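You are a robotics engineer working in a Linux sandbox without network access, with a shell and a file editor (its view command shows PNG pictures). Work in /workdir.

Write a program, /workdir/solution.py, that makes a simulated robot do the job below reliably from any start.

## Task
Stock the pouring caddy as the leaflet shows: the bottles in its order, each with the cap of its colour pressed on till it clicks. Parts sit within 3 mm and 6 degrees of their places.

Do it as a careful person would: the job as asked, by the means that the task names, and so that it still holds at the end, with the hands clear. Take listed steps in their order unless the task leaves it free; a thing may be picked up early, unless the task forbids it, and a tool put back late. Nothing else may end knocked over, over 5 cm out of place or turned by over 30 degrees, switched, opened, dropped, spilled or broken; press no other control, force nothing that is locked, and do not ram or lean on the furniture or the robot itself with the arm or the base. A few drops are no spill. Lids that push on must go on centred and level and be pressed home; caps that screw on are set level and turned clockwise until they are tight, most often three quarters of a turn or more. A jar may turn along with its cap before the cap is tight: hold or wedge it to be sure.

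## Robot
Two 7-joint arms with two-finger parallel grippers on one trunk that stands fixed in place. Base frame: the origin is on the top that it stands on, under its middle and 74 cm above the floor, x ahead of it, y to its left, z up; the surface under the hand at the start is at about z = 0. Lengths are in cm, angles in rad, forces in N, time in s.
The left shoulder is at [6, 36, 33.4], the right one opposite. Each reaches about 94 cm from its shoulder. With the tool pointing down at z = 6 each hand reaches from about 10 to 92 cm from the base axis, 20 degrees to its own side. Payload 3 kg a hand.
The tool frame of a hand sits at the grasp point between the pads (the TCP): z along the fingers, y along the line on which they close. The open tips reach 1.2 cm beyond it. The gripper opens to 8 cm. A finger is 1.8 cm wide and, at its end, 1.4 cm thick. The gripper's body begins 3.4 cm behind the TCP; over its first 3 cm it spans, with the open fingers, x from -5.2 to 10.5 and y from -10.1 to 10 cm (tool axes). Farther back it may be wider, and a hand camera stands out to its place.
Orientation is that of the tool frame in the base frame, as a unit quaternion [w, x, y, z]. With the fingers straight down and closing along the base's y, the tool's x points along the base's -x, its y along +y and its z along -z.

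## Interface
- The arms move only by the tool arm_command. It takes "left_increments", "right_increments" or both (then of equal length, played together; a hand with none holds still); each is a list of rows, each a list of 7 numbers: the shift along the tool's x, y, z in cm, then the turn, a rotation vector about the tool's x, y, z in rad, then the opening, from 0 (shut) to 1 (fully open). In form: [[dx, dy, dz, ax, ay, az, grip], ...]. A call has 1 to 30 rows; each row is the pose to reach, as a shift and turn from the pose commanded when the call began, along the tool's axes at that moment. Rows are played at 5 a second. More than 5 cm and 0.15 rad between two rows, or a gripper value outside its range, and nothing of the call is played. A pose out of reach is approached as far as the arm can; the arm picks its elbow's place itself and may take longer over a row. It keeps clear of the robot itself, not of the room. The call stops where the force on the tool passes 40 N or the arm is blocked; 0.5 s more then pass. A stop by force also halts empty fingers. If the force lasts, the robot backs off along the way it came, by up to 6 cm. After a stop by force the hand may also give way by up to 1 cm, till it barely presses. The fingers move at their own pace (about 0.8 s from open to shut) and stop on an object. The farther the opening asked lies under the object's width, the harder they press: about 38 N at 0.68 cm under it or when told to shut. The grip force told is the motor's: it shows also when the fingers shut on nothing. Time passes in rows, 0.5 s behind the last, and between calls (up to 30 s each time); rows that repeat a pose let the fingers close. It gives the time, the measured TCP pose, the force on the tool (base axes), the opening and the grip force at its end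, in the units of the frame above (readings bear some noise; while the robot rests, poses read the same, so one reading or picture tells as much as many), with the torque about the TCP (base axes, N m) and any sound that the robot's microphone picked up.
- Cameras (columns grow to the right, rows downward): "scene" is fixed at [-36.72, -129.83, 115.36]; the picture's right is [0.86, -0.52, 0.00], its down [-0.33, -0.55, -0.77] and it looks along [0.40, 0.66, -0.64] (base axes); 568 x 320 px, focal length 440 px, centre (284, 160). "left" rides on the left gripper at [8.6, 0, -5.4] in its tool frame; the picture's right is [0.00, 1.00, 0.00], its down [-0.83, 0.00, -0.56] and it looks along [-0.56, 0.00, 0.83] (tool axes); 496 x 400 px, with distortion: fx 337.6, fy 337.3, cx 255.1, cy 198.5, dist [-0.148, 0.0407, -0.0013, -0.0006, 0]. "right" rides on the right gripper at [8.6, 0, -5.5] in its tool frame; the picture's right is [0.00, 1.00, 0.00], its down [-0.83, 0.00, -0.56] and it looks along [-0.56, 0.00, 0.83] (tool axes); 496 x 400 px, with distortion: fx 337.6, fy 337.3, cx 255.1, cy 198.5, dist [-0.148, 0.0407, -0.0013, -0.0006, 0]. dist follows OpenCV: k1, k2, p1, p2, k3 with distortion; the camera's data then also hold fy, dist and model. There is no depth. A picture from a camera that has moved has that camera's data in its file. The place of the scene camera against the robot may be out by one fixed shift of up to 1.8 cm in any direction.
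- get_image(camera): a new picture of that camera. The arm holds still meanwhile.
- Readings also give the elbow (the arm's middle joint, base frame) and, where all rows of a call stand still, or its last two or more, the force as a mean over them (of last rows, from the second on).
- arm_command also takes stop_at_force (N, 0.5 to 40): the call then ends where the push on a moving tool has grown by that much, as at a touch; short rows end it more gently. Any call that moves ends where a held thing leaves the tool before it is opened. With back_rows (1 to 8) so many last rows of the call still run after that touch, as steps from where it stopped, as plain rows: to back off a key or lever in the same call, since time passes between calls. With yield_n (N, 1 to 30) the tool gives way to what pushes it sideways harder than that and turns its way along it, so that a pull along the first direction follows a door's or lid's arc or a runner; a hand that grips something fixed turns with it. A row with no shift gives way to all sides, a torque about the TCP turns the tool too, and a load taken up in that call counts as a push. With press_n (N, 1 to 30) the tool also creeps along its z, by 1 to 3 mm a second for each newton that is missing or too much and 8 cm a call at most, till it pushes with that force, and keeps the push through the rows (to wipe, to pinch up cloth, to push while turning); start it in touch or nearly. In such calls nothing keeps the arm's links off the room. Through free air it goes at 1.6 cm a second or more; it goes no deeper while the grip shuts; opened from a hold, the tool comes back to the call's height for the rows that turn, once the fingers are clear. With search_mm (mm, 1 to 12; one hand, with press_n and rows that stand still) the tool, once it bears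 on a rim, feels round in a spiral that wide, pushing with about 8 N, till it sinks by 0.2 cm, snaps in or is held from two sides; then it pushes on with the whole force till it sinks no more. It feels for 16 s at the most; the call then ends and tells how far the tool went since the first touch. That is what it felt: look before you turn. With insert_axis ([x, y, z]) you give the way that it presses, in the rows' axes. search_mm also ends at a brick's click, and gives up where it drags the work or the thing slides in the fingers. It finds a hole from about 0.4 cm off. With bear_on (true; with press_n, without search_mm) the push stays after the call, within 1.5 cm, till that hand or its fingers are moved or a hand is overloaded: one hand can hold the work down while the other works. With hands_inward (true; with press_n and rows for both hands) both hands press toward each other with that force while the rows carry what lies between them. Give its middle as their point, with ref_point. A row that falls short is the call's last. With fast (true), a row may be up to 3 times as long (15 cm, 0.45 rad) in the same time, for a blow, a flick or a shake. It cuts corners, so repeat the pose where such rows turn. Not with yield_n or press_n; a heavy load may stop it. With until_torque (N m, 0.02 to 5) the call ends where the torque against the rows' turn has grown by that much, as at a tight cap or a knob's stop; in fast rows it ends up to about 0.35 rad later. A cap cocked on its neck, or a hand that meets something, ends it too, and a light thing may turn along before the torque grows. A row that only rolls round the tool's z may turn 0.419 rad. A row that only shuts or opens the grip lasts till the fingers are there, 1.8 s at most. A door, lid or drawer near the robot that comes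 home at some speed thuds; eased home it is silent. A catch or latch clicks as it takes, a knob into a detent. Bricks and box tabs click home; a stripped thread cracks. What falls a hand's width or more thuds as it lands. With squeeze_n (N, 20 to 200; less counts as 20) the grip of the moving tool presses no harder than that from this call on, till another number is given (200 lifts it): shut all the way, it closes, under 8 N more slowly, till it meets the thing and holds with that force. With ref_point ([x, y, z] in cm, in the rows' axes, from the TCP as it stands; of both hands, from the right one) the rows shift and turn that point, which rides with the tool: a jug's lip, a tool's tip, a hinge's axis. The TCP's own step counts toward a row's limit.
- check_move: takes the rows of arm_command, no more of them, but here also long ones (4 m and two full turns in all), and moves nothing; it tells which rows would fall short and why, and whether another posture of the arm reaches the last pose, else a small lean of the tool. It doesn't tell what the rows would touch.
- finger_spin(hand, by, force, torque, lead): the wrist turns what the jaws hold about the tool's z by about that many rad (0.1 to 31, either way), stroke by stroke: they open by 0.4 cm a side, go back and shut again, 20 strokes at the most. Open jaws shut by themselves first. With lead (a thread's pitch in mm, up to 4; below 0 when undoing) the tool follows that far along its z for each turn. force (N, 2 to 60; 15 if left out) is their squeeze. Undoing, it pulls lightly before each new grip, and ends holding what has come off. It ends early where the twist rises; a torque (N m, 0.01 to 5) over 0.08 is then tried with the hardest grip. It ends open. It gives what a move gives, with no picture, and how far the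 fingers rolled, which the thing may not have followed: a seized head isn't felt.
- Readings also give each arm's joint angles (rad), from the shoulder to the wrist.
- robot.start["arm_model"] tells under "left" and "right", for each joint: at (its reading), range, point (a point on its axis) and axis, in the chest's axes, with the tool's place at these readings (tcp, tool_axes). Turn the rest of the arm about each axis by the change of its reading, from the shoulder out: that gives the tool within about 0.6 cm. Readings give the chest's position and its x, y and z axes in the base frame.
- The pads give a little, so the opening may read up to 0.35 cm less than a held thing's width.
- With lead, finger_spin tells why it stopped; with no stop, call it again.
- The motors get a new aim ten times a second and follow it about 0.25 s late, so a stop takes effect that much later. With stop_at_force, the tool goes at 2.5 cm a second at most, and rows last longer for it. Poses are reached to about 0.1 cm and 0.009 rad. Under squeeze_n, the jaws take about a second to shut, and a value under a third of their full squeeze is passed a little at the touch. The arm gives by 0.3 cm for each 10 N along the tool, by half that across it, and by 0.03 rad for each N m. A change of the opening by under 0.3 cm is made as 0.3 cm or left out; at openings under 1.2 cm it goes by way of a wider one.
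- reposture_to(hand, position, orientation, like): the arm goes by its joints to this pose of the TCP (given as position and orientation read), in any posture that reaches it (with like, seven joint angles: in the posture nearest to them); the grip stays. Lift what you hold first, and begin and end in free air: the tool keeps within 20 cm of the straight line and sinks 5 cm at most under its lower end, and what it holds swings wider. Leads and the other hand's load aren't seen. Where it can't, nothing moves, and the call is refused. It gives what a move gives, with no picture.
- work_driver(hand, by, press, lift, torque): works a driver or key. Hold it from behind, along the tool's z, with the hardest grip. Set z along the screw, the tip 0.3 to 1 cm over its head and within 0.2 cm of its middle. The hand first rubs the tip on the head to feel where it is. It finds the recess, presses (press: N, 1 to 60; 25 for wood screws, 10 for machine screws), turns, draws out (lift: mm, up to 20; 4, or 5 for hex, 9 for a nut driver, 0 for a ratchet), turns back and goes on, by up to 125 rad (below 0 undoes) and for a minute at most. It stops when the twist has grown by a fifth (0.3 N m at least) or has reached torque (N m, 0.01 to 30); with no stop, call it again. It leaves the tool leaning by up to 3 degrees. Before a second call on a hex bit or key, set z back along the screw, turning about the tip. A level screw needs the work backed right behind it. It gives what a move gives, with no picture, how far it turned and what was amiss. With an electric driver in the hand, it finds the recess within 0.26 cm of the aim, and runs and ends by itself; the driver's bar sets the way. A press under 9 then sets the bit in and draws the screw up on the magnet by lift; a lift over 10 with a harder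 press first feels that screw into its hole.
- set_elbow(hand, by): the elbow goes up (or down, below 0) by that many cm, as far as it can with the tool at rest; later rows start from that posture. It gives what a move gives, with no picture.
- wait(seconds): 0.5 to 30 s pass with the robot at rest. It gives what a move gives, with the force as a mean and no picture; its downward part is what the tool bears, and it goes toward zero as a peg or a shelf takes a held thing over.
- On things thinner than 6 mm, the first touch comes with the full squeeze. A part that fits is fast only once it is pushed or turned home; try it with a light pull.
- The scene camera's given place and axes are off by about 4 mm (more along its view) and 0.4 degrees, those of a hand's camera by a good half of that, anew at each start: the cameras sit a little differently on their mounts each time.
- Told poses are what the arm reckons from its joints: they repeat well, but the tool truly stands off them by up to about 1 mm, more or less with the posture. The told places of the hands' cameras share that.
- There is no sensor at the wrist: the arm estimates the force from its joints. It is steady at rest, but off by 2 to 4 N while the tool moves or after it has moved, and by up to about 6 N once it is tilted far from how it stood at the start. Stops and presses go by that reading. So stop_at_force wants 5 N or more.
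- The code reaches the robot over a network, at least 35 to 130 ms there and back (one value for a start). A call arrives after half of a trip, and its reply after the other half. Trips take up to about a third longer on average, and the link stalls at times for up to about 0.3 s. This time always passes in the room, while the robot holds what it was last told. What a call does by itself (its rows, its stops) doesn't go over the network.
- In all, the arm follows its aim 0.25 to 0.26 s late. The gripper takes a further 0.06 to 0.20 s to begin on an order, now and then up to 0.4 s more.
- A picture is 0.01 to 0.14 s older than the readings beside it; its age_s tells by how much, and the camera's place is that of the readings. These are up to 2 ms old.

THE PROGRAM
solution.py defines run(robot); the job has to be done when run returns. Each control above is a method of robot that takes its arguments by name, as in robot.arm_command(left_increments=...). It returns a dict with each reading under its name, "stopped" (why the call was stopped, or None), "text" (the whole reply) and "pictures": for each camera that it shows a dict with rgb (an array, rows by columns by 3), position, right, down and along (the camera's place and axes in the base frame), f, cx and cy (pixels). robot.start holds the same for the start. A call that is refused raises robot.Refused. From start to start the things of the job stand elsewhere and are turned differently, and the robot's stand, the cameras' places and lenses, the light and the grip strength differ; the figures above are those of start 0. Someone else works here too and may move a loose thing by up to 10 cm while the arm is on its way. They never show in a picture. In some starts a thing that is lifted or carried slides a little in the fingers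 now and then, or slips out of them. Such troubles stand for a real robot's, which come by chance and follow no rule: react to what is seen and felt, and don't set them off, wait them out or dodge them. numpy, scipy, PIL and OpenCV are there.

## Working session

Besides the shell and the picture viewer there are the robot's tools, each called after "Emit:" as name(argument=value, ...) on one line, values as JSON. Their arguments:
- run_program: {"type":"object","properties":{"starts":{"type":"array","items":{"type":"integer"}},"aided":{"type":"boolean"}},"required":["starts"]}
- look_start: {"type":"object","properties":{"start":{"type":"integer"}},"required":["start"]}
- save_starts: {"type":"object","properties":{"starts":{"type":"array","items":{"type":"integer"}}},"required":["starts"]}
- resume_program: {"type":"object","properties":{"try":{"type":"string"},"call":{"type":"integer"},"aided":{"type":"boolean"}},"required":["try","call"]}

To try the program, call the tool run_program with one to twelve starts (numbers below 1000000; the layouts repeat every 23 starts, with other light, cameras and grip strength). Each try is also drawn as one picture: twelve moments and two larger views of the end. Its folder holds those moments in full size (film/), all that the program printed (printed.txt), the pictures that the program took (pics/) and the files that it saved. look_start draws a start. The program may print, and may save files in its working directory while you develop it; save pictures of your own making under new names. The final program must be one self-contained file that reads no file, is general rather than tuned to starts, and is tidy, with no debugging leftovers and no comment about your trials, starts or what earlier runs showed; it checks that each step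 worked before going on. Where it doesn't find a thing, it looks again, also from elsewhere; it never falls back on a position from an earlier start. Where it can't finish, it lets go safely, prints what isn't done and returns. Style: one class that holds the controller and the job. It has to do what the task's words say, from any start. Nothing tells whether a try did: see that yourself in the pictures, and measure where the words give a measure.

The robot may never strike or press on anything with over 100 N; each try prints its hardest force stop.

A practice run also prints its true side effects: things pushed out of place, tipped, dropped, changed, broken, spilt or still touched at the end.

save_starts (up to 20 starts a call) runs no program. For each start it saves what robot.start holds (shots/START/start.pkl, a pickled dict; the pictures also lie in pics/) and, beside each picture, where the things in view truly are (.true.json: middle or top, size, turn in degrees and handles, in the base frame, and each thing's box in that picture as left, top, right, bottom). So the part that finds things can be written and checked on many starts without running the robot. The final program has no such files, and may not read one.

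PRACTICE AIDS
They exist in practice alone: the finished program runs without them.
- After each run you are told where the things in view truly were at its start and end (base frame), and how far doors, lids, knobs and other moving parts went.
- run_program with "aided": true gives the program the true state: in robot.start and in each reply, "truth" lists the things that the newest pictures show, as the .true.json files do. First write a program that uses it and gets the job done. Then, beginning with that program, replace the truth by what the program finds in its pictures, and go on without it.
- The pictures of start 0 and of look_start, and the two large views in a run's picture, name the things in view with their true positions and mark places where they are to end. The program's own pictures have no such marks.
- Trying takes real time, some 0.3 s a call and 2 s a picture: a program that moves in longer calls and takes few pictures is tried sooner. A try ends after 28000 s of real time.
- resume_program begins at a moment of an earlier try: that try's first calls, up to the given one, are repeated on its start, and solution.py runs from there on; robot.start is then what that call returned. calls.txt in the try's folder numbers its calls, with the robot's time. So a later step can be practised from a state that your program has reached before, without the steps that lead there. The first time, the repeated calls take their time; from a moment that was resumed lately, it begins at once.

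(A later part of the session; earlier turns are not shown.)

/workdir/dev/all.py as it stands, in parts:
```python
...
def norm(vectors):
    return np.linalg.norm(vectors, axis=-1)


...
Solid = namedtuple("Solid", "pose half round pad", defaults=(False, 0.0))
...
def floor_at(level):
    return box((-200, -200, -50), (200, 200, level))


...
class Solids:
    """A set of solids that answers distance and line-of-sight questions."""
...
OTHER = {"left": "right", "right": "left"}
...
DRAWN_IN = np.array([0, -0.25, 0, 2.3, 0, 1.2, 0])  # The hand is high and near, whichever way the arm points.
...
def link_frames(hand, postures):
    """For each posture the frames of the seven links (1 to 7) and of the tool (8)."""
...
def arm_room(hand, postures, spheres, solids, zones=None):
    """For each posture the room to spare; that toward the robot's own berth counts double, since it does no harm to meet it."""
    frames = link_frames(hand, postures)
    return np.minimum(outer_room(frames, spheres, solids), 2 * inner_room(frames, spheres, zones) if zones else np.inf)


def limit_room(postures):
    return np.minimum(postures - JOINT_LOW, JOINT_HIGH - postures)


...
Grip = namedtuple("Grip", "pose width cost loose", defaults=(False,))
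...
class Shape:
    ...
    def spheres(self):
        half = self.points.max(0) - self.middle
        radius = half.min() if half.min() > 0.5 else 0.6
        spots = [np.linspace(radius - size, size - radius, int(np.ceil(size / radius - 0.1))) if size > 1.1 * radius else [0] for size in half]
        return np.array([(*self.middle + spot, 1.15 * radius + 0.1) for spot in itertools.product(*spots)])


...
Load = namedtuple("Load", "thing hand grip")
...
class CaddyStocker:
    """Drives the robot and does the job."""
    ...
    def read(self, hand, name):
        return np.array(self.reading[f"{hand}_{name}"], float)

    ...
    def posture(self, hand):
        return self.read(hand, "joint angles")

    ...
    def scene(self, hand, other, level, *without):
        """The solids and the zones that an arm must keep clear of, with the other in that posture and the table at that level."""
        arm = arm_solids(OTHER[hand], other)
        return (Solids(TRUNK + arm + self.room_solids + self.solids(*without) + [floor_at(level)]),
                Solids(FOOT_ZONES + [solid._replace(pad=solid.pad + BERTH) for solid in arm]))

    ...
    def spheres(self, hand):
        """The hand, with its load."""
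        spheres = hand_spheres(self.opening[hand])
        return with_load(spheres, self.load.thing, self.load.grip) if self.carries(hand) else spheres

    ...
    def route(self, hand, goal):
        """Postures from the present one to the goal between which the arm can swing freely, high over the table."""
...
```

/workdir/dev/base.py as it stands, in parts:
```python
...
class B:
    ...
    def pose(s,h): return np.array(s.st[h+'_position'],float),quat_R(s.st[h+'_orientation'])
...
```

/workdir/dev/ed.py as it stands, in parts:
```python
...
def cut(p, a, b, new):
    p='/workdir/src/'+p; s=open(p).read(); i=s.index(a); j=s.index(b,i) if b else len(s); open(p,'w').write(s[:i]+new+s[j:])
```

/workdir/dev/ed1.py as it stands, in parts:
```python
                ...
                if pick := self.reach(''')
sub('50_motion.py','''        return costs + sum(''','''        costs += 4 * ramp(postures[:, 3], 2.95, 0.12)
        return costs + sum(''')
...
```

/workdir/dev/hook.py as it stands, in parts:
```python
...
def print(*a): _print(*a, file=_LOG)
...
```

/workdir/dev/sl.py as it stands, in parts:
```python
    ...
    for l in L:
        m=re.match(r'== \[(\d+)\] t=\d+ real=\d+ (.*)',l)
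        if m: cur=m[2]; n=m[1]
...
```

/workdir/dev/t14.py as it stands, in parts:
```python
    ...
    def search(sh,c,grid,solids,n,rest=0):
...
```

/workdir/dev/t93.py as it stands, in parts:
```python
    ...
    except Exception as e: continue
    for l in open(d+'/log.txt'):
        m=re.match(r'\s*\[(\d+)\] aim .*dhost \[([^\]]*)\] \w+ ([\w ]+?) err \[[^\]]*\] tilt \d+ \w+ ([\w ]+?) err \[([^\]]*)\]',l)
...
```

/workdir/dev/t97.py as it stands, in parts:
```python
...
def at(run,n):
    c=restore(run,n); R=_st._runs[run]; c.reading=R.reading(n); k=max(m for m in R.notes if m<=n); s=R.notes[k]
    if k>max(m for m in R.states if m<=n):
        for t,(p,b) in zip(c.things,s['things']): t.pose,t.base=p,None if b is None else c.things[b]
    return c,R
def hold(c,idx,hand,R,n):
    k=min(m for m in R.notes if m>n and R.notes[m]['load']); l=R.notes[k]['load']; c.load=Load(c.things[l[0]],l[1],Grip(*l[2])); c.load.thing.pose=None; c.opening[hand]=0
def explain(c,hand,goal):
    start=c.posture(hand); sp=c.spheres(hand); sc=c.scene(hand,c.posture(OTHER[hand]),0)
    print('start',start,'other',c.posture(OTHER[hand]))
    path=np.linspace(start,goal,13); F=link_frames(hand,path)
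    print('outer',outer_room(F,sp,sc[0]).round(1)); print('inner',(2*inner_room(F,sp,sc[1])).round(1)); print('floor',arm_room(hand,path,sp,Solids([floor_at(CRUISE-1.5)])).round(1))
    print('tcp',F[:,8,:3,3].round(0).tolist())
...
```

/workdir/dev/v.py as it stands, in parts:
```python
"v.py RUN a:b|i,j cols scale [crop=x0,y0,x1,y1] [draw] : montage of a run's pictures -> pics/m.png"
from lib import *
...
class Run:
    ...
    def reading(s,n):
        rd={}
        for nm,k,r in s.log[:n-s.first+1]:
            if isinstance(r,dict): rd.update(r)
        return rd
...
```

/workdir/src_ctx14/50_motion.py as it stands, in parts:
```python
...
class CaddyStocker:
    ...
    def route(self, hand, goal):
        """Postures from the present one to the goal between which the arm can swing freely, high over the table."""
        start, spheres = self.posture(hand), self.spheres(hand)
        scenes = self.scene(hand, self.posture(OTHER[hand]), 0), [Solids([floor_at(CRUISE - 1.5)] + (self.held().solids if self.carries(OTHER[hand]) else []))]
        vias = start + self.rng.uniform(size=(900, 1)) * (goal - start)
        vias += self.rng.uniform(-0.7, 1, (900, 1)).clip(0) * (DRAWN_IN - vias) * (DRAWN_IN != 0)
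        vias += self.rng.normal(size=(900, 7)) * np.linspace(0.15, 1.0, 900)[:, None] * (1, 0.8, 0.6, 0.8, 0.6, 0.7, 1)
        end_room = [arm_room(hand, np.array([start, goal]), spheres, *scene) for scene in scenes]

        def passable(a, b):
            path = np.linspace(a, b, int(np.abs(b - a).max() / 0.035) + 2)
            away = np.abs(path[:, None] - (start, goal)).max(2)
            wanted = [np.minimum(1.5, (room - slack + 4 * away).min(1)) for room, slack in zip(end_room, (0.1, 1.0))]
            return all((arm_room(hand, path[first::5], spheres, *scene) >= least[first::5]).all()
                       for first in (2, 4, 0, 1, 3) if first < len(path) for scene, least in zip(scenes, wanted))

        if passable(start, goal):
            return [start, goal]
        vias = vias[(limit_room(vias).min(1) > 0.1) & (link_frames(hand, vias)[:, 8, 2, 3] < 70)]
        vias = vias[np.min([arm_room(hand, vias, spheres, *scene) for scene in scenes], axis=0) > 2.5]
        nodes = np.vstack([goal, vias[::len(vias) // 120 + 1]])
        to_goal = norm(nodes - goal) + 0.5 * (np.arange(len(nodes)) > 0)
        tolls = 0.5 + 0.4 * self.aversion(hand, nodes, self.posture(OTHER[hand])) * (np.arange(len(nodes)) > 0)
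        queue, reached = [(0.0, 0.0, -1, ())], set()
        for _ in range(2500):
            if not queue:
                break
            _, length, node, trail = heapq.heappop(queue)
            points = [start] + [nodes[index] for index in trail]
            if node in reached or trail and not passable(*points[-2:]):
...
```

```bash
cd /workdir/dev; export OMP_NUM_THREADS=1 OPENBLAS_NUM_THREADS=1; cat > t98.py <<'E'
"collect route failures -> routes.pkl"
from t97 import *
import re
cases=[]
for d in sorted(glob.glob('/workdir/runs/029_start*')+glob.glob('/workdir/runs/024_start*')):
    run=os.path.basename(d); L=open(d+'/log.txt').read().split('\n'); last=None; seen=0
    for i,l in enumerate(L):
        m=re.match(r' +\[(\d+)\] (pick|put) .*q\[([^\]]*)\]',l)
        if m: last=(m.group(2),np.array(m.group(3).split(),float))
        m=re.search(r': no free way for the (\w+) arm',l)
        if m and last:
            n=int(re.match(r'== \[(\d+)',next(x for x in L[i:] if x.startswith('=='))).group(1)); hand=m.group(1)
            if run=='029_start68' and n>1400: break
            try:
                c,R=at(run,n)
                if last[0]=='put': hold(c,0,hand,R,n)
            except Exception as e: print(run,n,repr(e)); continue
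            goal=last[1]; other=c.posture(OTHER[hand])
            cases.append(dict(run=run,n=n,hand=hand,goal=goal,reading={k:v for k,v in c.reading.items() if k not in('pictures','truth')},opening=dict(c.opening),poses=[t.pose for t in c.things],
              load=c.load and (c.things.index(c.load.thing),tuple(c.load.grip)),room=[tuple(s) for s in c.room_solids]))
    _st_runs=__import__('st')._runs; _st_runs.clear()
pickle.dump(cases,open('routes.pkl','wb')); print(len(cases))
E
python3 t98.py
cat > t99.py <<'E'
"replay route failures"
from v import *
import time
def make(k):
    c=CaddyStocker(type('R',(),dict(start=k['reading']))); c.opening=dict(k['opening'])
    for t,p in zip(c.things,k['poses']): t.pose=p
    c.room_solids=[Solid(*s) for s in k['room']]
    if k['load']: c.load=Load(c.things[k['load'][0]],k['hand'],Grip(*k['load'][1]))
    return c
CASES=pickle.load(open('routes.pkl','rb'))
if __name__=='__main__':
    ok=0; T=0
    for i,k in enumerate(CASES):
        c=make(k); t=time.process_time(); h=k['hand']
        try: r=c.route(h,k['goal']); ok+=1; s=f'{len(r)} len {sum(norm(np.diff(r,axis=0))):.1f}'
        except Setback: s='FAIL'
        T+=time.process_time()-t
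        ends=np.array([c.posture(h),k['goal']]); sp=c.spheres(h)
        if s=='FAIL' or len(sys.argv)>1: print(i,k['run'][-7:],k['n'],h[0],s,'%.1fs'%(time.process_time()-t),ends[0].round(1),ends[1].round(1),arm_room(h,ends,sp,*c.scene(h,c.posture(OTHER[h]),0)).round(1),arm_room(h,ends,sp,Solids([floor_at(12)])).round(1))
    print(ok,len(CASES),T)
E
time python3 t99.py | cut -c1-190 | awk 'NR%3==0' | tail -50
```

```text
168
3 start48 736 l FAIL 1.3s [ 0.6 -0.3 -0.1  2.8 -0.   1.  -3.1] [-2.   0.2  1.1  2.8 -2.4 -0.2  0.9] [4.2 1.6] [ 1.4 -7.1]
6 start48 804 l FAIL 1.2s [ 2.5  0.2 -1.1  2.7 -2.6 -0.4  1.6] [-1.4  0.2  0.9  2.6  2.7 -0.4 -3.3] [4.2 2.2] [-6.7 -6.6]
9 start48 842 l FAIL 1.1s [-1.6  0.2  0.3  2.2 -0.1  0.7 -1.6] [ 1.9 -0.2 -2.4  2.6  2.8 -0.4 -3.1] [4.2 1.6] [ 1.4 -7.2]
12 start48 874 l FAIL 1.3s [-1.2  0.7  0.2  1.5 -0.1  1.   0.9] [-1.7  0.4  1.3  2.7  2.2 -0.5 -3.3] [4.2 1.7] [ 1.5 -7.1]
15 start48 976 l FAIL 1.0s [-1.2  0.4  0.   1.9  0.   0.8 -2.5] [-1.7  0.4  1.3  2.7  2.3 -0.5 -2.3] [4.2 2.2] [ 1.4 -6.6]
19 start49 300 r FAIL 3.9s [-0.  -0.2 -1.4  1.9  0.   1.3 -0.8] [ 0.6  0.9  0.9  1.5 -0.1  1.  -1.6] [2.4 4.2] [4.2 4.2]
24 start49 1388 r FAIL 2.8s [-0.  -0.2 -1.4  1.9  0.   1.3 -0.8] [ 1.   1.1  0.1  0.6 -0.1  1.4 -2. ] [2.5 4.2] [4.2 4.2]
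28 start49 1388 r FAIL 2.5s [-0.  -0.2 -1.4  1.9  0.   1.3 -0.8] [ 1.3  1.2 -0.7  0.6  0.7  1.5  0.9] [2.5 4.2] [4.2 4.2]
32 start49 1388 r FAIL 2.4s [-0.  -0.2 -1.4  1.9  0.   1.3 -0.8] [ 1.1  1.1 -0.   0.6  0.   1.4 -0.5] [2.5 4.2] [4.2 4.2]
35 start49 1388 r FAIL 1.1s [-0.  -0.2 -1.4  1.9  0.   1.3 -0.8] [-2.4 -1.4 -2.   0.6 -1.1  1.5  1.3] [2.5 4.2] [4.2 4.2]
39 start49 1952 r FAIL 4.2s [ 0.  -0.2 -1.4  1.9  0.   1.3 -0.8] [ 1.   1.1  0.6  0.8 -0.6  1.4  1.7] [2.4 2.1] [4.2 4.2]
43 start53 592 l FAIL 1.2s [ 1.4  0.2 -0.1  2.3  0.   0.7  0.7] [-0.5  0.2  1.3  2.7  2.6 -0.4 -2. ] [4. 3.] [ 1.5 -6.2]
46 start54 839 l FAIL 1.1s [ 1.1  1.   0.3  0.8 -0.   1.6  0.6] [ 0.1 -0.2  0.6  3.  -2.2  0.  -0.6] [2.9 1.6] [ 1.2 -7. ]
50 start54 1079 l FAIL 1.1s [-0.4 -0.2 -0.   2.7  0.   0.6 -1.5] [ 0.2  0.2  0.9  2.6  2.6 -0.4 -2.5] [4.2 2.1] [ 1.5 -6.5]
55 start55 372 r FAIL 2.9s [-0.  -0.2 -1.4  1.9  0.   1.3 -0.8] [ 1.1  0.6  0.2  1.8 -0.   0.7 -0.6] [2.5 2. ] [4.2 1.8]
59 start55 693 l FAIL 1.3s [ 1.2 -0.2 -0.5  2.7 -0.1  0.6 -1.6] [-2.5  0.3  2.1  2.8  2.6 -0.5 -3.2] [4.2 2.1] [ 1.5 -3.6]
62 start55 726 l FAIL 1.6s [-0.7  0.7 -0.2  1.3  0.1  1.1  1.3] [-2.5  0.3  2.1  2.8  2.6 -0.5 -3.2] [4.2 2.2] [ 1.5 -3.6]
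65 start55 755 l FAIL 1.2s [-1.   0.6 -0.1  1.6  0.1  1.  -1.1] [-2.5  0.3  2.1  2.8  2.6 -0.5 -3.2] [4.2 2. ] [ 1.3 -3.7]
68 start55 815 r FAIL 2.5s [-0.  -0.2 -1.4  1.9  0.   1.3 -0.8] [ 1.2  1.   0.   1.   0.5  0.5 -0.7] [2.5 3. ] [4.2 4.2]
71 start55 927 l FAIL 1.2s [-0.9  0.7  0.   1.3 -0.   1.1 -2. ] [-2.5  0.3  2.1  2.8  2.6 -0.5 -3.2] [4.2 2.1] [ 1.5 -3.6]
74 start63 634 l FAIL 1.0s [ 0.1  0.2  0.7  2.2 -0.2  0.7 -2.9] [ 1.6 -0.2 -1.8  2.7  2.7 -0.4 -2.9] [4.2 2.7] [ 1.6 -6. ]
78 start68 1143 l FAIL 1.3s [-1.1  0.4 -0.1  1.9  0.1  0.8 -2. ] [ 1.2  0.2 -1.3  2.7 -2.7 -0.4 -0.6] [4.2 4. ] [ 1.5 -2.9]
83 start68 1177 l FAIL 1.3s [-1.3  0.4  0.1  2.  -0.   0.7  0.4] [ 2.1 -0.2 -2.   2.7  2.7 -0.4  0.5] [4.2 3.6] [ 1.5 -3.8]
87 start68 1236 l FAIL 0.4s [ 2.  -0.3 -1.9  2.7  2.6 -0.5 -2.5] [ 1.7  0.  -1.1  2.5  0.   0.7 -2.3] [2.7 4.2] [-3.   4.2]
91 start69 495 l FAIL 1.7s [-0.8 -0.4  0.9  2.8  0.5  0.7 -2.8] [-2.   0.4  1.7  2.8  0.3  0.9  0.8] [1.8 1.4] [4.2 1.2]
94 start69 828 r FAIL 1.2s [ 0.5 -0.  -0.6  2.6 -0.   0.5 -0.9] [-0.4  0.2  1.2  2.7  2.7 -0.4 -2. ] [4.2 3.8] [ 1.5 -3.9]
97 start71 373 r FAIL 2.8s [-0.  -0.2 -1.4  1.9  0.   1.3 -0.8] [ 0.7  0.9  0.5  1.2 -0.2  1.  -1.3] [2.4 4.2] [4.2 1.6]
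100 start71 644 l FAIL 0.4s [-1.3  0.2  1.3  2.8  2.6 -0.4 -2.6] [-0.5 -0.6  1.1  2.8  0.5  1.1 -0.6] [2.6 4.2] [-3.2  4.2]
103 start71 644 l FAIL 0.5s [-1.3  0.2  1.3  2.8  2.6 -0.4 -2.6] [ 2.6  0.6 -2.   2.7  0.5  1.2 -0.5] [2.6 4.2] [-3.2  4.2]
106 start71 644 l FAIL 0.3s [-1.3  0.2  1.3  2.8  2.6 -0.4 -2.6] [ 0.6  0.1 -0.1  2.4 -0.   1.5 -3.2] [2.6 4.2] [-3.2  1. ]
109 start71 703 l FAIL 1.3s [ 2.5  0.2 -1.2  2.7 -2.6 -0.4  1.6] [ 1.5 -0.3 -2.   2.6  2.4 -0.5 -2.7] [4.2 2.2] [-6.8 -6.6]
112 start71 741 l FAIL 1.1s [-1.5  0.2  0.1  2.2 -0.   0.7 -1.8] [ 1.6 -0.3 -2.1  2.6  2.6 -0.4 -3.4] [4.2 2.3] [ 1.5 -6.5]
115 start71 773 l FAIL 1.2s [-1.1  0.7  0.   1.5 -0.   1.   0.3] [-1.7  0.4  1.2  2.7  2.3 -0.5 -2.3] [4.2 1.6] [ 1.6 -7.2]
124 start78 790 l FAIL 1.4s [ 1.2 -0.2 -0.5  2.6 -0.1  0.6  0.3] [-2.5  0.3  2.1  2.9  2.6 -0.5 -3.4] [4.2 1.8] [ 1.6 -3.1]
127 start78 819 l FAIL 1.3s [ 0.7  0.2  0.1  2.1 -0.   0.8 -2.7] [-2.5  0.3  2.1  2.9  2.6 -0.5 -3.4] [4.2 1.9] [ 1.6 -3.2]
130 start78 851 l FAIL 1.6s [-0.9 -0.  -0.1  2.5 -0.   0.7  1.1] [-2.5  0.3  2.1  2.9  2.6 -0.5 -3.4] [4.2 1.9] [ 1.5 -3.2]
133 start78 924 l FAIL 1.3s [-0.2  0.3  0.6  2.2 -0.2  0.7 -0. ] [ 0.5  0.2 -1.5  2.7 -2.7 -0.4  1.3] [4.2 3.4] [ 1.6 -4.7]
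136 start78 957 l FAIL 1.1s [-1.  -0.  -0.1  2.5 -0.   0.6 -2.7] [ 1.1 -0.2 -1.7  2.7  2.6 -0.4 -3.5] [4.2 2.5] [ 1.4 -5.6]
139 start78 989 l FAIL 1.2s [-1.1 -0.   0.   2.5  0.   0.6  1.1] [-0.   0.2 -0.9  2.7 -2.8 -0.4  2. ] [4.2 0.3] [ -2.2 -10.4]
143 start78 1140 l FAIL 1.4s [ 0.7  0.2  0.1  2.2 -0.   0.7 -2.6] [-2.5  0.3  2.1  2.9  2.6 -0.5 -3.4] [4.2 1.9] [ 1.5 -3.1]
146 start78 1169 l FAIL 1.4s [ 0.8  0.2 -0.   2.1 -0.   0.8  0.2] [-2.5  0.3  2.1  2.9  2.6 -0.5 -3.4] [4.2 2. ] [ 1.6 -3.1]
149 start78 1198 l FAIL 1.3s [ 0.8  0.2  0.   2.1 -0.   0.8 -2. ] [-2.5  0.3  2.1  2.9  2.6 -0.5 -3.4] [4.2 1.9] [ 1.5 -3.1]
153 start78 1270 l FAIL 0.9s [ 0.8  0.4 -1.6  2.6  0.2  0.4  1.1] [ 0.8 -0.5 -1.8  2.7  2.7 -0.4  1.8] [4.2 1.8] [ 1.3 -7. ]
156 start78 1305 l FAIL 1.0s [ 1.2  0.2 -0.4  2.3 -0.5  0.5 -1.7] [-1.4  0.2  0.1  2.7 -2.4 -0.5 -2.7] [4.2 1.6] [ 1.4 -7.2]
159 start78 1348 l FAIL 1.1s [ 1.   0.3 -0.1  2.  -0.4  0.9 -1. ] [-1.9  0.1  0.5  2.8 -2.4 -0.4 -2.5] [4.2 2.5] [ 1.3 -5.5]
162 start78 1389 l FAIL 0.9s [ 0.5 -0.2 -1.4  2.7 -1.7  0.2 -3.3] [ 1.1 -0.1 -2.5  2.8 -2.5 -0.4 -2.4] [3.6 3.2] [ 0.1 -4.6]
165 start78 1423 l FAIL 1.1s [-1.   0.6 -0.   1.6  0.   0.9 -0.9] [ 0.1  0.2 -1.   2.7 -2.7 -0.4  1.3] [4.2 1.6] [ 1.4 -7.2]
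25 168 227.50499231299997
real	3m48.201s
user	3m47.357s
sys	0m0.811s
```

```bash
cd /workdir/dev; export OMP_NUM_THREADS=1 OPENBLAS_NUM_THREADS=1; cat > /tmp/a.py <<'E'
from t99 import *
from t97 import explain
for i in (24,55,97,91):
    k=CASES[i]; c=make(k); print(i,k['goal']); explain(c,k['hand'],k['goal']); print([ (s.pose[:3,3].round(0)-s.half.round(0)*(1,-np.sign(-s.pose[1,3]),1)).tolist() for s in c.room_solids[:5]])
E
PYTHONPATH=.:$PYTHONPATH python3 /tmp/a.py
```

```text
24 [ 1.05  1.14  0.08  0.59 -0.07  1.42 -2.05]
start [-0.02 -0.19 -1.39  1.9   0.02  1.3  -0.81] other [-0.   -0.19 -1.41  1.9   0.02  1.3  -0.81]
outer [  2.5   2.8   2.9  -8.  -21.2 -30.  -19.6 -12.5 -10.1  -3.8   0.8   4.2   4.2]
inner [10. 10. 10. 10. 10. 10. 10. 10. 10. 10. 10. 10. 10.]
floor [4.2 4.2 4.2 4.2 4.2 4.2 4.2 4.2 4.2 4.2 4.2 4.2 4.2]
tcp [[14.0, -90.0, 41.0], [26.0, -89.0, 46.0], [39.0, -85.0, 49.0], [52.0, -77.0, 50.0], [63.0, -67.0, 50.0], [71.0, -53.0, 49.0], [76.0, -39.0, 46.0], [78.0, -23.0, 42.0], [76.0, -8.0, 37.0], [71.0, 6.0, 33.0], [63.0, 17.0, 28.0], [54.0, 27.0, 24.0], [44.0, 35.0, 20.0]]
[[74.0, 0.0, 0.0], [48.0, 98.0, 0.0], [-100.0, 112.0, 0.0], [48.0, -28.0, 0.0], [-100.0, -102.0, 0.0]]
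55 [ 1.11  0.57  0.15  1.77 -0.02  0.73 -0.65]
start [-0.01 -0.2  -1.4   1.9   0.01  1.3  -0.81] other [-0.02 -0.19 -1.39  1.9   0.01  1.3  -0.81]
outer [  2.5   4.    4.2  -5.3 -14.4 -21.6 -26.3 -13.9  -5.7  -0.3   4.2   4.2   2. ]
inner [10.  10.  10.  10.  10.  10.  10.  10.  10.  10.  10.  10.   2.2]
floor [4.2 4.2 4.2 4.2 4.2 4.2 4.2 4.2 4.2 4.2 4.2 4.2 1.8]
tcp [[14.0, -90.0, 41.0], [26.0, -88.0, 42.0], [38.0, -83.0, 43.0], [49.0, -75.0, 42.0], [58.0, -65.0, 41.0], [65.0, -53.0, 39.0], [69.0, -40.0, 36.0], [69.0, -26.0, 33.0], [67.0, -12.0, 29.0], [61.0, 1.0, 25.0], [52.0, 13.0, 22.0], [40.0, 22.0, 18.0], [27.0, 28.0, 15.0]]
[[70.0, 0.0, 0.0], [48.0, 106.0, 0.0], [-100.0, 122.0, 0.0], [48.0, -20.0, 0.0], [-100.0, -102.0, 0.0]]
97 [ 0.72  0.94  0.46  1.21 -0.16  1.02 -1.32]
start [-0.02 -0.18 -1.39  1.9   0.02  1.3  -0.82] other [-1.36 -0.1   0.05  1.9   0.01  1.3  -0.81]
outer [  2.4   3.2   3.5  -6.9 -17.7 -27.4 -26.2 -15.8  -9.6  -5.2   2.1   3.    4.2]
inner [10. 10. 10. 10. 10. 10. 10. 10. 10. 10. 10. 10. 10.]
floor [4.2 4.2 4.2 4.2 4.2 4.2 4.2 4.2 4.2 4.2 4.2 3.  1.6]
tcp [[14.0, -90.0, 41.0], [26.0, -89.0, 44.0], [39.0, -85.0, 45.0], [50.0, -77.0, 45.0], [61.0, -68.0, 43.0], [69.0, -56.0, 40.0], [74.0, -42.0, 36.0], [75.0, -28.0, 31.0], [74.0, -14.0, 27.0], [70.0, -0.0, 23.0], [62.0, 12.0, 19.0], [53.0, 22.0, 16.0], [43.0, 31.0, 15.0]]
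[[74.0, 0.0, 0.0], [48.0, 106.0, 0.0], [-100.0, 122.0, 0.0], [48.0, -22.0, 0.0], [-100.0, -102.0, 0.0]]
91 [-2.01  0.41  1.69  2.77  0.34  0.87  0.79]
start [-0.81 -0.41  0.89  2.82  0.53  0.66 -2.75] other [-1.35 -0.1   0.05  1.9   0.    1.3  -0.8 ]
outer [1.8 2.1 4.2 3.3 2.4 1.7 1.3 1.  0.9 0.9 1.  1.2 1.4]
inner [10. 10. 10. 10. 10. 10. 10. 10. 10. 10. 10. 10. 10.]
floor [ 4.2  1.9 -0.4 -2.5 -4.1 -5.2 -5.9 -6.1 -5.7 -4.7 -3.2 -1.2  1.2]
tcp [[42.0, 37.0, 18.0], [40.0, 37.0, 15.0], [39.0, 38.0, 13.0], [38.0, 38.0, 12.0], [37.0, 37.0, 11.0], [36.0, 37.0, 10.0], [35.0, 36.0, 9.0], [35.0, 35.0, 9.0], [35.0, 35.0, 10.0], [35.0, 34.0, 10.0], [36.0, 34.0, 11.0], [37.0, 34.0, 13.0], [38.0, 34.0, 15.0]]
[[76.0, 0.0, 0.0], [48.0, 48.0, 0.0], [-100.0, 102.0, 0.0], [48.0, -84.0, 0.0], [-100.0, -102.0, 0.0]]
```

```bash
cd /workdir/dev; export OMP_NUM_THREADS=1 OPENBLAS_NUM_THREADS=1; cat > /tmp/e.py <<'E'
from ed import *
cut('50_motion.py','''        vias = start + self.rng.uniform(size=(900, 1)) * (goal - start)''','''        to_goal = norm(nodes - goal)''','''        ends = np.array([start, goal])
        end_room = [arm_room(hand, ends, spheres, *scene) for scene in scenes]

        def spare(postures):
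            """The room beyond what is wanted, which is less near the ends."""
            away = np.abs(postures[:, None] - ends).max(2)
            return np.min([arm_room(hand, postures, spheres, *scene) - np.minimum(1.5, (room - slack + 4 * away).min(1))
                           for scene, room, slack in zip(scenes, end_room, (0.1, 1.0))], axis=0)

        def passable(a, b):
            path = np.linspace(a, b, int(np.abs(b - a).max() / 0.035) + 2)
            return all(spare(path[first::5]).min() >= 0 for first in (2, 4, 0, 1, 3) if first < len(path))

        def scatter(centres, width, count):
            """So many roomy postures around the centres."""
            vias = centres + self.rng.normal(size=centres.shape) * np.linspace(0.15, width, len(centres))[:, None] * (1, 0.8, 0.6, 0.8, 0.6, 0.7, 1)
            vias = vias[(limit_room(vias).min(1) > 0.1) & (link_frames(hand, vias)[:, 8, 2, 3] < 70)]
            vias = vias[spare(vias) > 1]
            return vias[::len(vias) // count + 1]

        if passable(start, goal):
            return [start, goal]
        line = start + self.rng.uniform(size=(900, 1)) * (goal - start)
        line += self.rng.uniform(-0.7, 1.6, (900, 1)).clip(0) * (DRAWN_IN - line) * (DRAWN_IN != 0)
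        nodes = np.vstack([goal, scatter(line, 1.0, 120), *(scatter(np.tile(end, (500, 1)), 0.6, 20) for end in ends)])
''')
E
cat ed.py; PYTHONPATH=.:$PYTHONPATH python3 /tmp/e.py; sed -n '/def route/,/def stray/p' ../src/50_motion.py; head -20 lib.py
```

```text
def sub(p, old, new, count=1):
    p='/workdir/src/'+p; s=open(p).read(); assert old in s, (p, old[:60]); open(p,'w').write(s.replace(old,new,count))
def cut(p, a, b, new):
    p='/workdir/src/'+p; s=open(p).read(); i=s.index(a); j=s.index(b,i) if b else len(s); open(p,'w').write(s[:i]+new+s[j:])
    def route(self, hand, goal):
        """Postures from the present one to the goal between which the arm can swing freely, high over the table."""
        start, spheres = self.posture(hand), self.spheres(hand)
        scenes = self.scene(hand, self.posture(OTHER[hand]), 0), [Solids([floor_at(CRUISE - 1.5)] + (self.held().solids if self.carries(OTHER[hand]) else []))]
        ends = np.array([start, goal])
        end_room = [arm_room(hand, ends, spheres, *scene) for scene in scenes]

        def spare(postures):
            """The room beyond what is wanted, which is less near the ends."""
            away = np.abs(postures[:, None] - ends).max(2)
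            return np.min([arm_room(hand, postures, spheres, *scene) - np.minimum(1.5, (room - slack + 4 * away).min(1))
                           for scene, room, slack in zip(scenes, end_room, (0.1, 1.0))], axis=0)

        def passable(a, b):
            path = np.linspace(a, b, int(np.abs(b - a).max() / 0.035) + 2)
            return all(spare(path[first::5]).min() >= 0 for first in (2, 4, 0, 1, 3) if first < len(path))

        def scatter(centres, width, count):
            """So many roomy postures around the centres."""
            vias = centres + self.rng.normal(size=centres.shape) * np.linspace(0.15, width, len(centres))[:, None] * (1, 0.8, 0.6, 0.8, 0.6, 0.7, 1)
            vias = vias[(limit_room(vias).min(1) > 0.1) & (link_frames(hand, vias)[:, 8, 2, 3] < 70)]
            vias = vias[spare(vias) > 1]
            return vias[::len(vias) // count + 1]

        if passable(start, goal):
            return [start, goal]
        line = start + self.rng.uniform(size=(900, 1)) * (goal - start)
        line += self.rng.uniform(-0.7, 1.6, (900, 1)).clip(0) * (DRAWN_IN - line) * (DRAWN_IN != 0)
        nodes = np.vstack([goal, scatter(line, 1.0, 120), *(scatter(np.tile(end, (500, 1)), 0.6, 20) for end in ends)])
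        to_goal = norm(nodes - goal) + 0.5 * (np.arange(len(nodes)) > 0)
        tolls = 0.5 + 0.4 * self.aversion(hand, nodes, self.posture(OTHER[hand])) * (np.arange(len(nodes)) > 0)
        queue, reached = [(0.0, 0.0, -1, ())], set()
        for _ in range(2500):
            if not queue:
                break
            _, length, node, trail = heapq.heappop(queue)
            points = [start] + [nodes[index] for index in trail]
            if node in reached or trail and not passable(*points[-2:]):
                continue
            if node == 0:
                return points
            reached.add(node)
            lengths = length + norm(nodes - points[-1]) + tolls
            for index, total in enumerate(lengths):
                heapq.heappush(queue, (total + 3 * to_goal[index], total, index, trail + (index,)))
        raise Setback(f"no free way for the {hand} arm")

    def stray(self, hand, posture):
import sys,glob; sys.path.insert(0,'/workdir/dev')
from data import *
exec(compile(''.join(open(_f).read() for _f in sorted(glob.glob('/workdir/src/[0-9]*.py'))),'/workdir/dev/all.py','exec')); open('/workdir/dev/all.py','w').write(''.join(open(_f).read() for _f in sorted(glob.glob('/workdir/src/[0-9]*.py'))))
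np.set_printoptions(precision=2,suppress=True,linewidth=220)
KINDS={'pouring caddy':(CADDY,'brown',0),'split cup':(SPLIT_CUP,'white',90),'cup divider':(DIVIDER,'teal',90),'paint stirrer':(STIRRER,'table',0),'measuring cup':(MEASURING_CUP,'sky',0),'flower strainer':(STRAINER,'pink',0),'small black canvas':(CANVAS,'black',0)}
def true_thing(t):
    n=t['name']
    if n.endswith('paint bottle'): sh,c,a=BOTTLE,n.split()[0],0
    elif n.endswith('spout cap'): sh,c,a=CAP,n.split()[0],0
    elif n in KINDS: sh,c,a=KINDS[n]
    else: return None
    return Thing(sh,c,shift(*t['centre'])@turn('z',np.radians(t['yaw']+a))@turn('y',-np.radians(t['tilt']) if t['tilt']>20 else 0)@shift(*-sh.middle))
def true_things(s): return [t for t in map(true_thing,truth(s)) if t]
def tool_of(rd,h):
    T=shift(*rd[h+'_position']); T[:3,:3]=Rotation.from_quat(np.roll(rd[h+'_orientation'],-1)).as_matrix(); return T
def pictures_of(log,mounts=None):
    out=[]
    for i,c,p,rd,_ in pics(log):
        if c=='scene': continue
        T=tool_of(rd,c); o=OTHER[c]
```

```bash
cd /workdir/dev; export OMP_NUM_THREADS=1 OPENBLAS_NUM_THREADS=1; sed -i 's/    for i,k in enumerate(CASES):/    for i,k in list(enumerate(CASES))[::int(os.environ.get("S",1))]:/' t99.py; time S=2 python3 t99.py | cut -c1-190 | tail -50
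```

```text
12 start48 874 l FAIL 1.9s [-1.2  0.7  0.2  1.5 -0.1  1.   0.9] [-1.7  0.4  1.3  2.7  2.2 -0.5 -3.3] [4.2 1.7] [ 1.5 -7.1]
14 start48 976 l FAIL 1.7s [-1.2  0.4  0.   1.9  0.   0.8 -2.5] [ 0.5  0.4 -1.3  2.7 -2.2 -0.5  0.9] [4.2 1.9] [ 1.4 -6.9]
16 start48 1008 l FAIL 1.3s [-1.2  0.6 -0.   1.6  0.3  1.2  0.7] [-2.1  0.6  1.4  2.6  2.6 -0.5 -1.1] [4.2 2.5] [ 1.4 -5.6]
18 start49 300 r FAIL 5.6s [-0.  -0.2 -1.4  1.9  0.   1.3 -0.8] [ 0.9  0.7  0.4  1.5  0.4  1.1 -1.8] [2.4 4.2] [4.2 4.2]
22 start49 1371 l FAIL 0.4s [ 0.3  0.2 -1.   2.8 -2.5 -0.4  1.3] [ 0.4  0.2 -1.   2.7 -2.8 -0.4  1.8] [-2.  -1.9] [-13.1 -13. ]
24 start49 1388 r FAIL 4.7s [-0.  -0.2 -1.4  1.9  0.   1.3 -0.8] [ 1.   1.1  0.1  0.6 -0.1  1.4 -2. ] [2.5 4.2] [4.2 4.2]
26 start49 1388 r FAIL 4.3s [-0.  -0.2 -1.4  1.9  0.   1.3 -0.8] [ 1.2  1.2 -0.4  0.6  0.4  1.4 -2.2] [2.5 4.2] [4.2 4.2]
28 start49 1388 r FAIL 4.6s [-0.  -0.2 -1.4  1.9  0.   1.3 -0.8] [ 1.3  1.2 -0.7  0.6  0.7  1.5  0.9] [2.5 4.2] [4.2 4.2]
30 start49 1388 r FAIL 3.6s [-0.  -0.2 -1.4  1.9  0.   1.3 -0.8] [-2.3 -1.2 -2.5  0.6 -0.6  1.4 -1.9] [2.5 4.2] [4.2 4.2]
32 start49 1388 r FAIL 4.0s [-0.  -0.2 -1.4  1.9  0.   1.3 -0.8] [ 1.1  1.1 -0.   0.6  0.   1.4 -0.5] [2.5 4.2] [4.2 4.2]
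34 start49 1388 r FAIL 5.4s [-0.  -0.2 -1.4  1.9  0.   1.3 -0.8] [ 1.2  0.9 -0.1  1.  -0.3  1.1  1.2] [2.5 3.9] [4.2 4.2]
36 start49 1388 r FAIL 4.8s [-0.  -0.2 -1.4  1.9  0.   1.3 -0.8] [ 1.2  0.8 -0.2  1.1  0.2  1.2 -2.2] [2.5 4.2] [4.2 4.2]
40 start49 1952 r FAIL 4.3s [ 0.  -0.2 -1.4  1.9  0.   1.3 -0.8] [-2.1 -1.1 -2.5  0.8 -0.6  1.4  1.7] [2.4 2. ] [4.2 4.2]
44 start54 839 l FAIL 1.7s [ 1.1  1.   0.3  0.8 -0.   1.6  0.6] [ 0.1 -0.2  0.6  3.  -2.2  0.  -0.6] [2.9 1.6] [ 1.2 -7. ]
46 start54 839 l FAIL 1.6s [ 1.1  1.   0.3  0.8 -0.   1.6  0.6] [ 0.1 -0.2  0.6  3.  -2.2  0.  -0.6] [2.9 1.6] [ 1.2 -7. ]
50 start54 1079 l FAIL 1.5s [-0.4 -0.2 -0.   2.7  0.   0.6 -1.5] [ 0.2  0.2  0.9  2.6  2.6 -0.4 -2.5] [4.2 2.1] [ 1.5 -6.5]
52 start54 1079 l FAIL 1.5s [-0.4 -0.2 -0.   2.7  0.   0.6 -1.5] [-0.   0.4  1.3  2.7  2.3 -0.5 -2. ] [4.2 1.9] [ 1.5 -6.9]
58 start55 693 l FAIL 1.9s [ 1.2 -0.2 -0.5  2.7 -0.1  0.6 -1.6] [-2.5  0.3  2.1  2.8  2.6 -0.5 -3.2] [4.2 2.1] [ 1.5 -3.6]
60 start55 693 l FAIL 1.8s [ 1.2 -0.2 -0.5  2.7 -0.1  0.6 -1.6] [-2.5  0.3  2.1  2.8  2.6 -0.5 -3.2] [4.2 2.1] [ 1.5 -3.6]
62 start55 726 l FAIL 1.8s [-0.7  0.7 -0.2  1.3  0.1  1.1  1.3] [-2.5  0.3  2.1  2.8  2.6 -0.5 -3.2] [4.2 2.2] [ 1.5 -3.6]
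64 start55 755 l FAIL 1.6s [-1.   0.6 -0.1  1.6  0.1  1.  -1.1] [-2.5  0.3  2.1  2.8  2.6 -0.5 -3.2] [4.2 2. ] [ 1.3 -3.7]
66 start55 755 l FAIL 1.6s [-1.   0.6 -0.1  1.6  0.1  1.  -1.1] [-2.5  0.3  2.1  2.8  2.6 -0.5 -3.2] [4.2 2. ] [ 1.3 -3.7]
68 start55 815 r FAIL 4.9s [-0.  -0.2 -1.4  1.9  0.   1.3 -0.8] [ 1.2  1.   0.   1.   0.5  0.5 -0.7] [2.5 3. ] [4.2 4.2]
70 start55 927 l FAIL 1.4s [-0.9  0.7  0.   1.3 -0.   1.1 -2. ] [-2.5  0.3  2.1  2.8  2.6 -0.5 -3.2] [4.2 2.1] [ 1.5 -3.6]
72 start55 927 l FAIL 1.4s [-0.9  0.7  0.   1.3 -0.   1.1 -2. ] [-2.5  0.3  2.1  2.8  2.6 -0.5 -3.2] [4.2 2.1] [ 1.5 -3.6]
86 start68 1236 l FAIL 0.8s [ 2.  -0.3 -1.9  2.7  2.6 -0.5 -2.5] [ 1.7  0.  -1.1  2.5  0.   0.7 -0.2] [2.7 4.2] [-3.   4.2]
88 start68 1236 l FAIL 0.8s [ 2.  -0.3 -1.9  2.7  2.6 -0.5 -2.5] [ 1.6  0.  -0.9  2.5  0.   0.7 -1.5] [2.7 4.2] [-3.   4.2]
90 start69 175 l FAIL 4.1s [-0.  -0.2 -1.4  1.9 -0.   1.3 -0.8] [ 1.   0.  -0.5  2.4  0.   0.8 -0.8] [2.6 4.2] [4.2 4.2]
96 start71 373 r FAIL 4.8s [-0.  -0.2 -1.4  1.9  0.   1.3 -0.8] [ 1.2  0.9 -0.2  1.2  0.4  1.  -1.5] [2.4 4.2] [4.2 1.8]
108 start71 703 l FAIL 1.2s [ 2.5  0.2 -1.2  2.7 -2.6 -0.4  1.6] [ 0.2  0.2 -1.   2.6 -2.6 -0.4  1.4] [4.2 2.4] [-6.8 -6.2]
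116 start71 773 l FAIL 1.6s [-1.1  0.7  0.   1.5 -0.   1.   0.3] [ 0.1  0.2 -0.8  2.6 -2.7 -0.4  2. ] [4.2 2.1] [ 1.6 -6.7]
122 start76 665 r FAIL 5.5s [-0.  -0.2 -1.4  1.9  0.   1.3 -0.8] [ 1.2  0.6 -0.2  1.6 -0.1  0.8 -2.1] [2.5 4.2] [4.2 4.2]
124 start78 790 l FAIL 1.9s [ 1.2 -0.2 -0.5  2.6 -0.1  0.6  0.3] [-2.5  0.3  2.1  2.9  2.6 -0.5 -3.4] [4.2 1.8] [ 1.6 -3.1]
126 start78 790 l FAIL 1.9s [ 1.2 -0.2 -0.5  2.6 -0.1  0.6  0.3] [-2.5  0.3  2.1  2.9  2.6 -0.5 -3.4] [4.2 1.8] [ 1.6 -3.1]
128 start78 819 l FAIL 1.9s [ 0.7  0.2  0.1  2.1 -0.   0.8 -2.7] [-2.5  0.3  2.1  2.9  2.6 -0.5 -3.4] [4.2 1.9] [ 1.6 -3.2]
130 start78 851 l FAIL 2.0s [-0.9 -0.  -0.1  2.5 -0.   0.7  1.1] [-2.5  0.3  2.1  2.9  2.6 -0.5 -3.4] [4.2 1.9] [ 1.5 -3.2]
132 start78 851 l FAIL 1.8s [-0.9 -0.  -0.1  2.5 -0.   0.7  1.1] [-2.5  0.3  2.1  2.9  2.6 -0.5 -3.4] [4.2 1.9] [ 1.5 -3.2]
134 start78 924 l FAIL 1.8s [-0.2  0.3  0.6  2.2 -0.2  0.7 -0. ] [ 0.1  0.2 -1.   2.7 -2.6 -0.4  1.3] [4.2 1.5] [ 1.6 -7.3]
138 start78 957 l FAIL 1.7s [-1.  -0.  -0.1  2.5 -0.   0.6 -2.7] [ 1.6 -0.2 -2.3  2.7  2.8 -0.4 -3.5] [4.2 1.5] [ 1.4 -7.3]
142 start78 1140 l FAIL 1.7s [ 0.7  0.2  0.1  2.2 -0.   0.7 -2.6] [-2.5  0.3  2.1  2.9  2.6 -0.5 -3.4] [4.2 1.9] [ 1.5 -3.1]
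144 start78 1140 l FAIL 1.7s [ 0.7  0.2  0.1  2.2 -0.   0.7 -2.6] [-2.5  0.3  2.1  2.9  2.6 -0.5 -3.4] [4.2 1.9] [ 1.5 -3.1]
146 start78 1169 l FAIL 1.9s [ 0.8  0.2 -0.   2.1 -0.   0.8  0.2] [-2.5  0.3  2.1  2.9  2.6 -0.5 -3.4] [4.2 2. ] [ 1.6 -3.1]
148 start78 1198 l FAIL 2.1s [ 0.8  0.2  0.   2.1 -0.   0.8 -2. ] [-2.5  0.3  2.1  2.9  2.6 -0.5 -3.4] [4.2 1.9] [ 1.5 -3.1]
150 start78 1236 l FAIL 1.6s [-1.   0.1 -0.1  2.3  0.3  0.9 -2.5] [-1.5  0.2  0.2  2.7 -2.5 -0.5  0.5] [4.2 1.9] [ 1.4 -6.9]
154 start78 1270 l FAIL 1.5s [ 0.8  0.4 -1.6  2.6  0.2  0.4  1.1] [-2.3  0.5  1.3  2.7  2.7 -0.4  1.8] [4.2 1.8] [ 1.3 -7. ]
156 start78 1305 l FAIL 1.5s [ 1.2  0.2 -0.4  2.3 -0.5  0.5 -1.7] [-1.4  0.2  0.1  2.7 -2.4 -0.5 -2.7] [4.2 1.6] [ 1.4 -7.2]
158 start78 1305 l FAIL 1.6s [ 1.2  0.2 -0.4  2.3 -0.5  0.5 -1.7] [-2.4  0.6  1.4  2.7  2.7 -0.4 -1.3] [4.2 2.3] [ 1.4 -6.2]
160 start78 1348 l FAIL 1.9s [ 1.   0.3 -0.1  2.  -0.4  0.9 -1. ] [-2.6  0.6  1.6  2.8  2.6 -0.4 -0.9] [4.2 3.1] [ 1.3 -4.4]
166 start78 1423 l FAIL 1.9s [-1.   0.6 -0.   1.6  0.   0.9 -0.9] [ 1.3 -0.2 -2.   2.7  2.6 -0.4 -3. ] [4.2 2.1] [ 1.4 -6.7]
32 168 166.52667457499996
real	2m47.220s
user	2m46.179s
sys	0m0.923s
```

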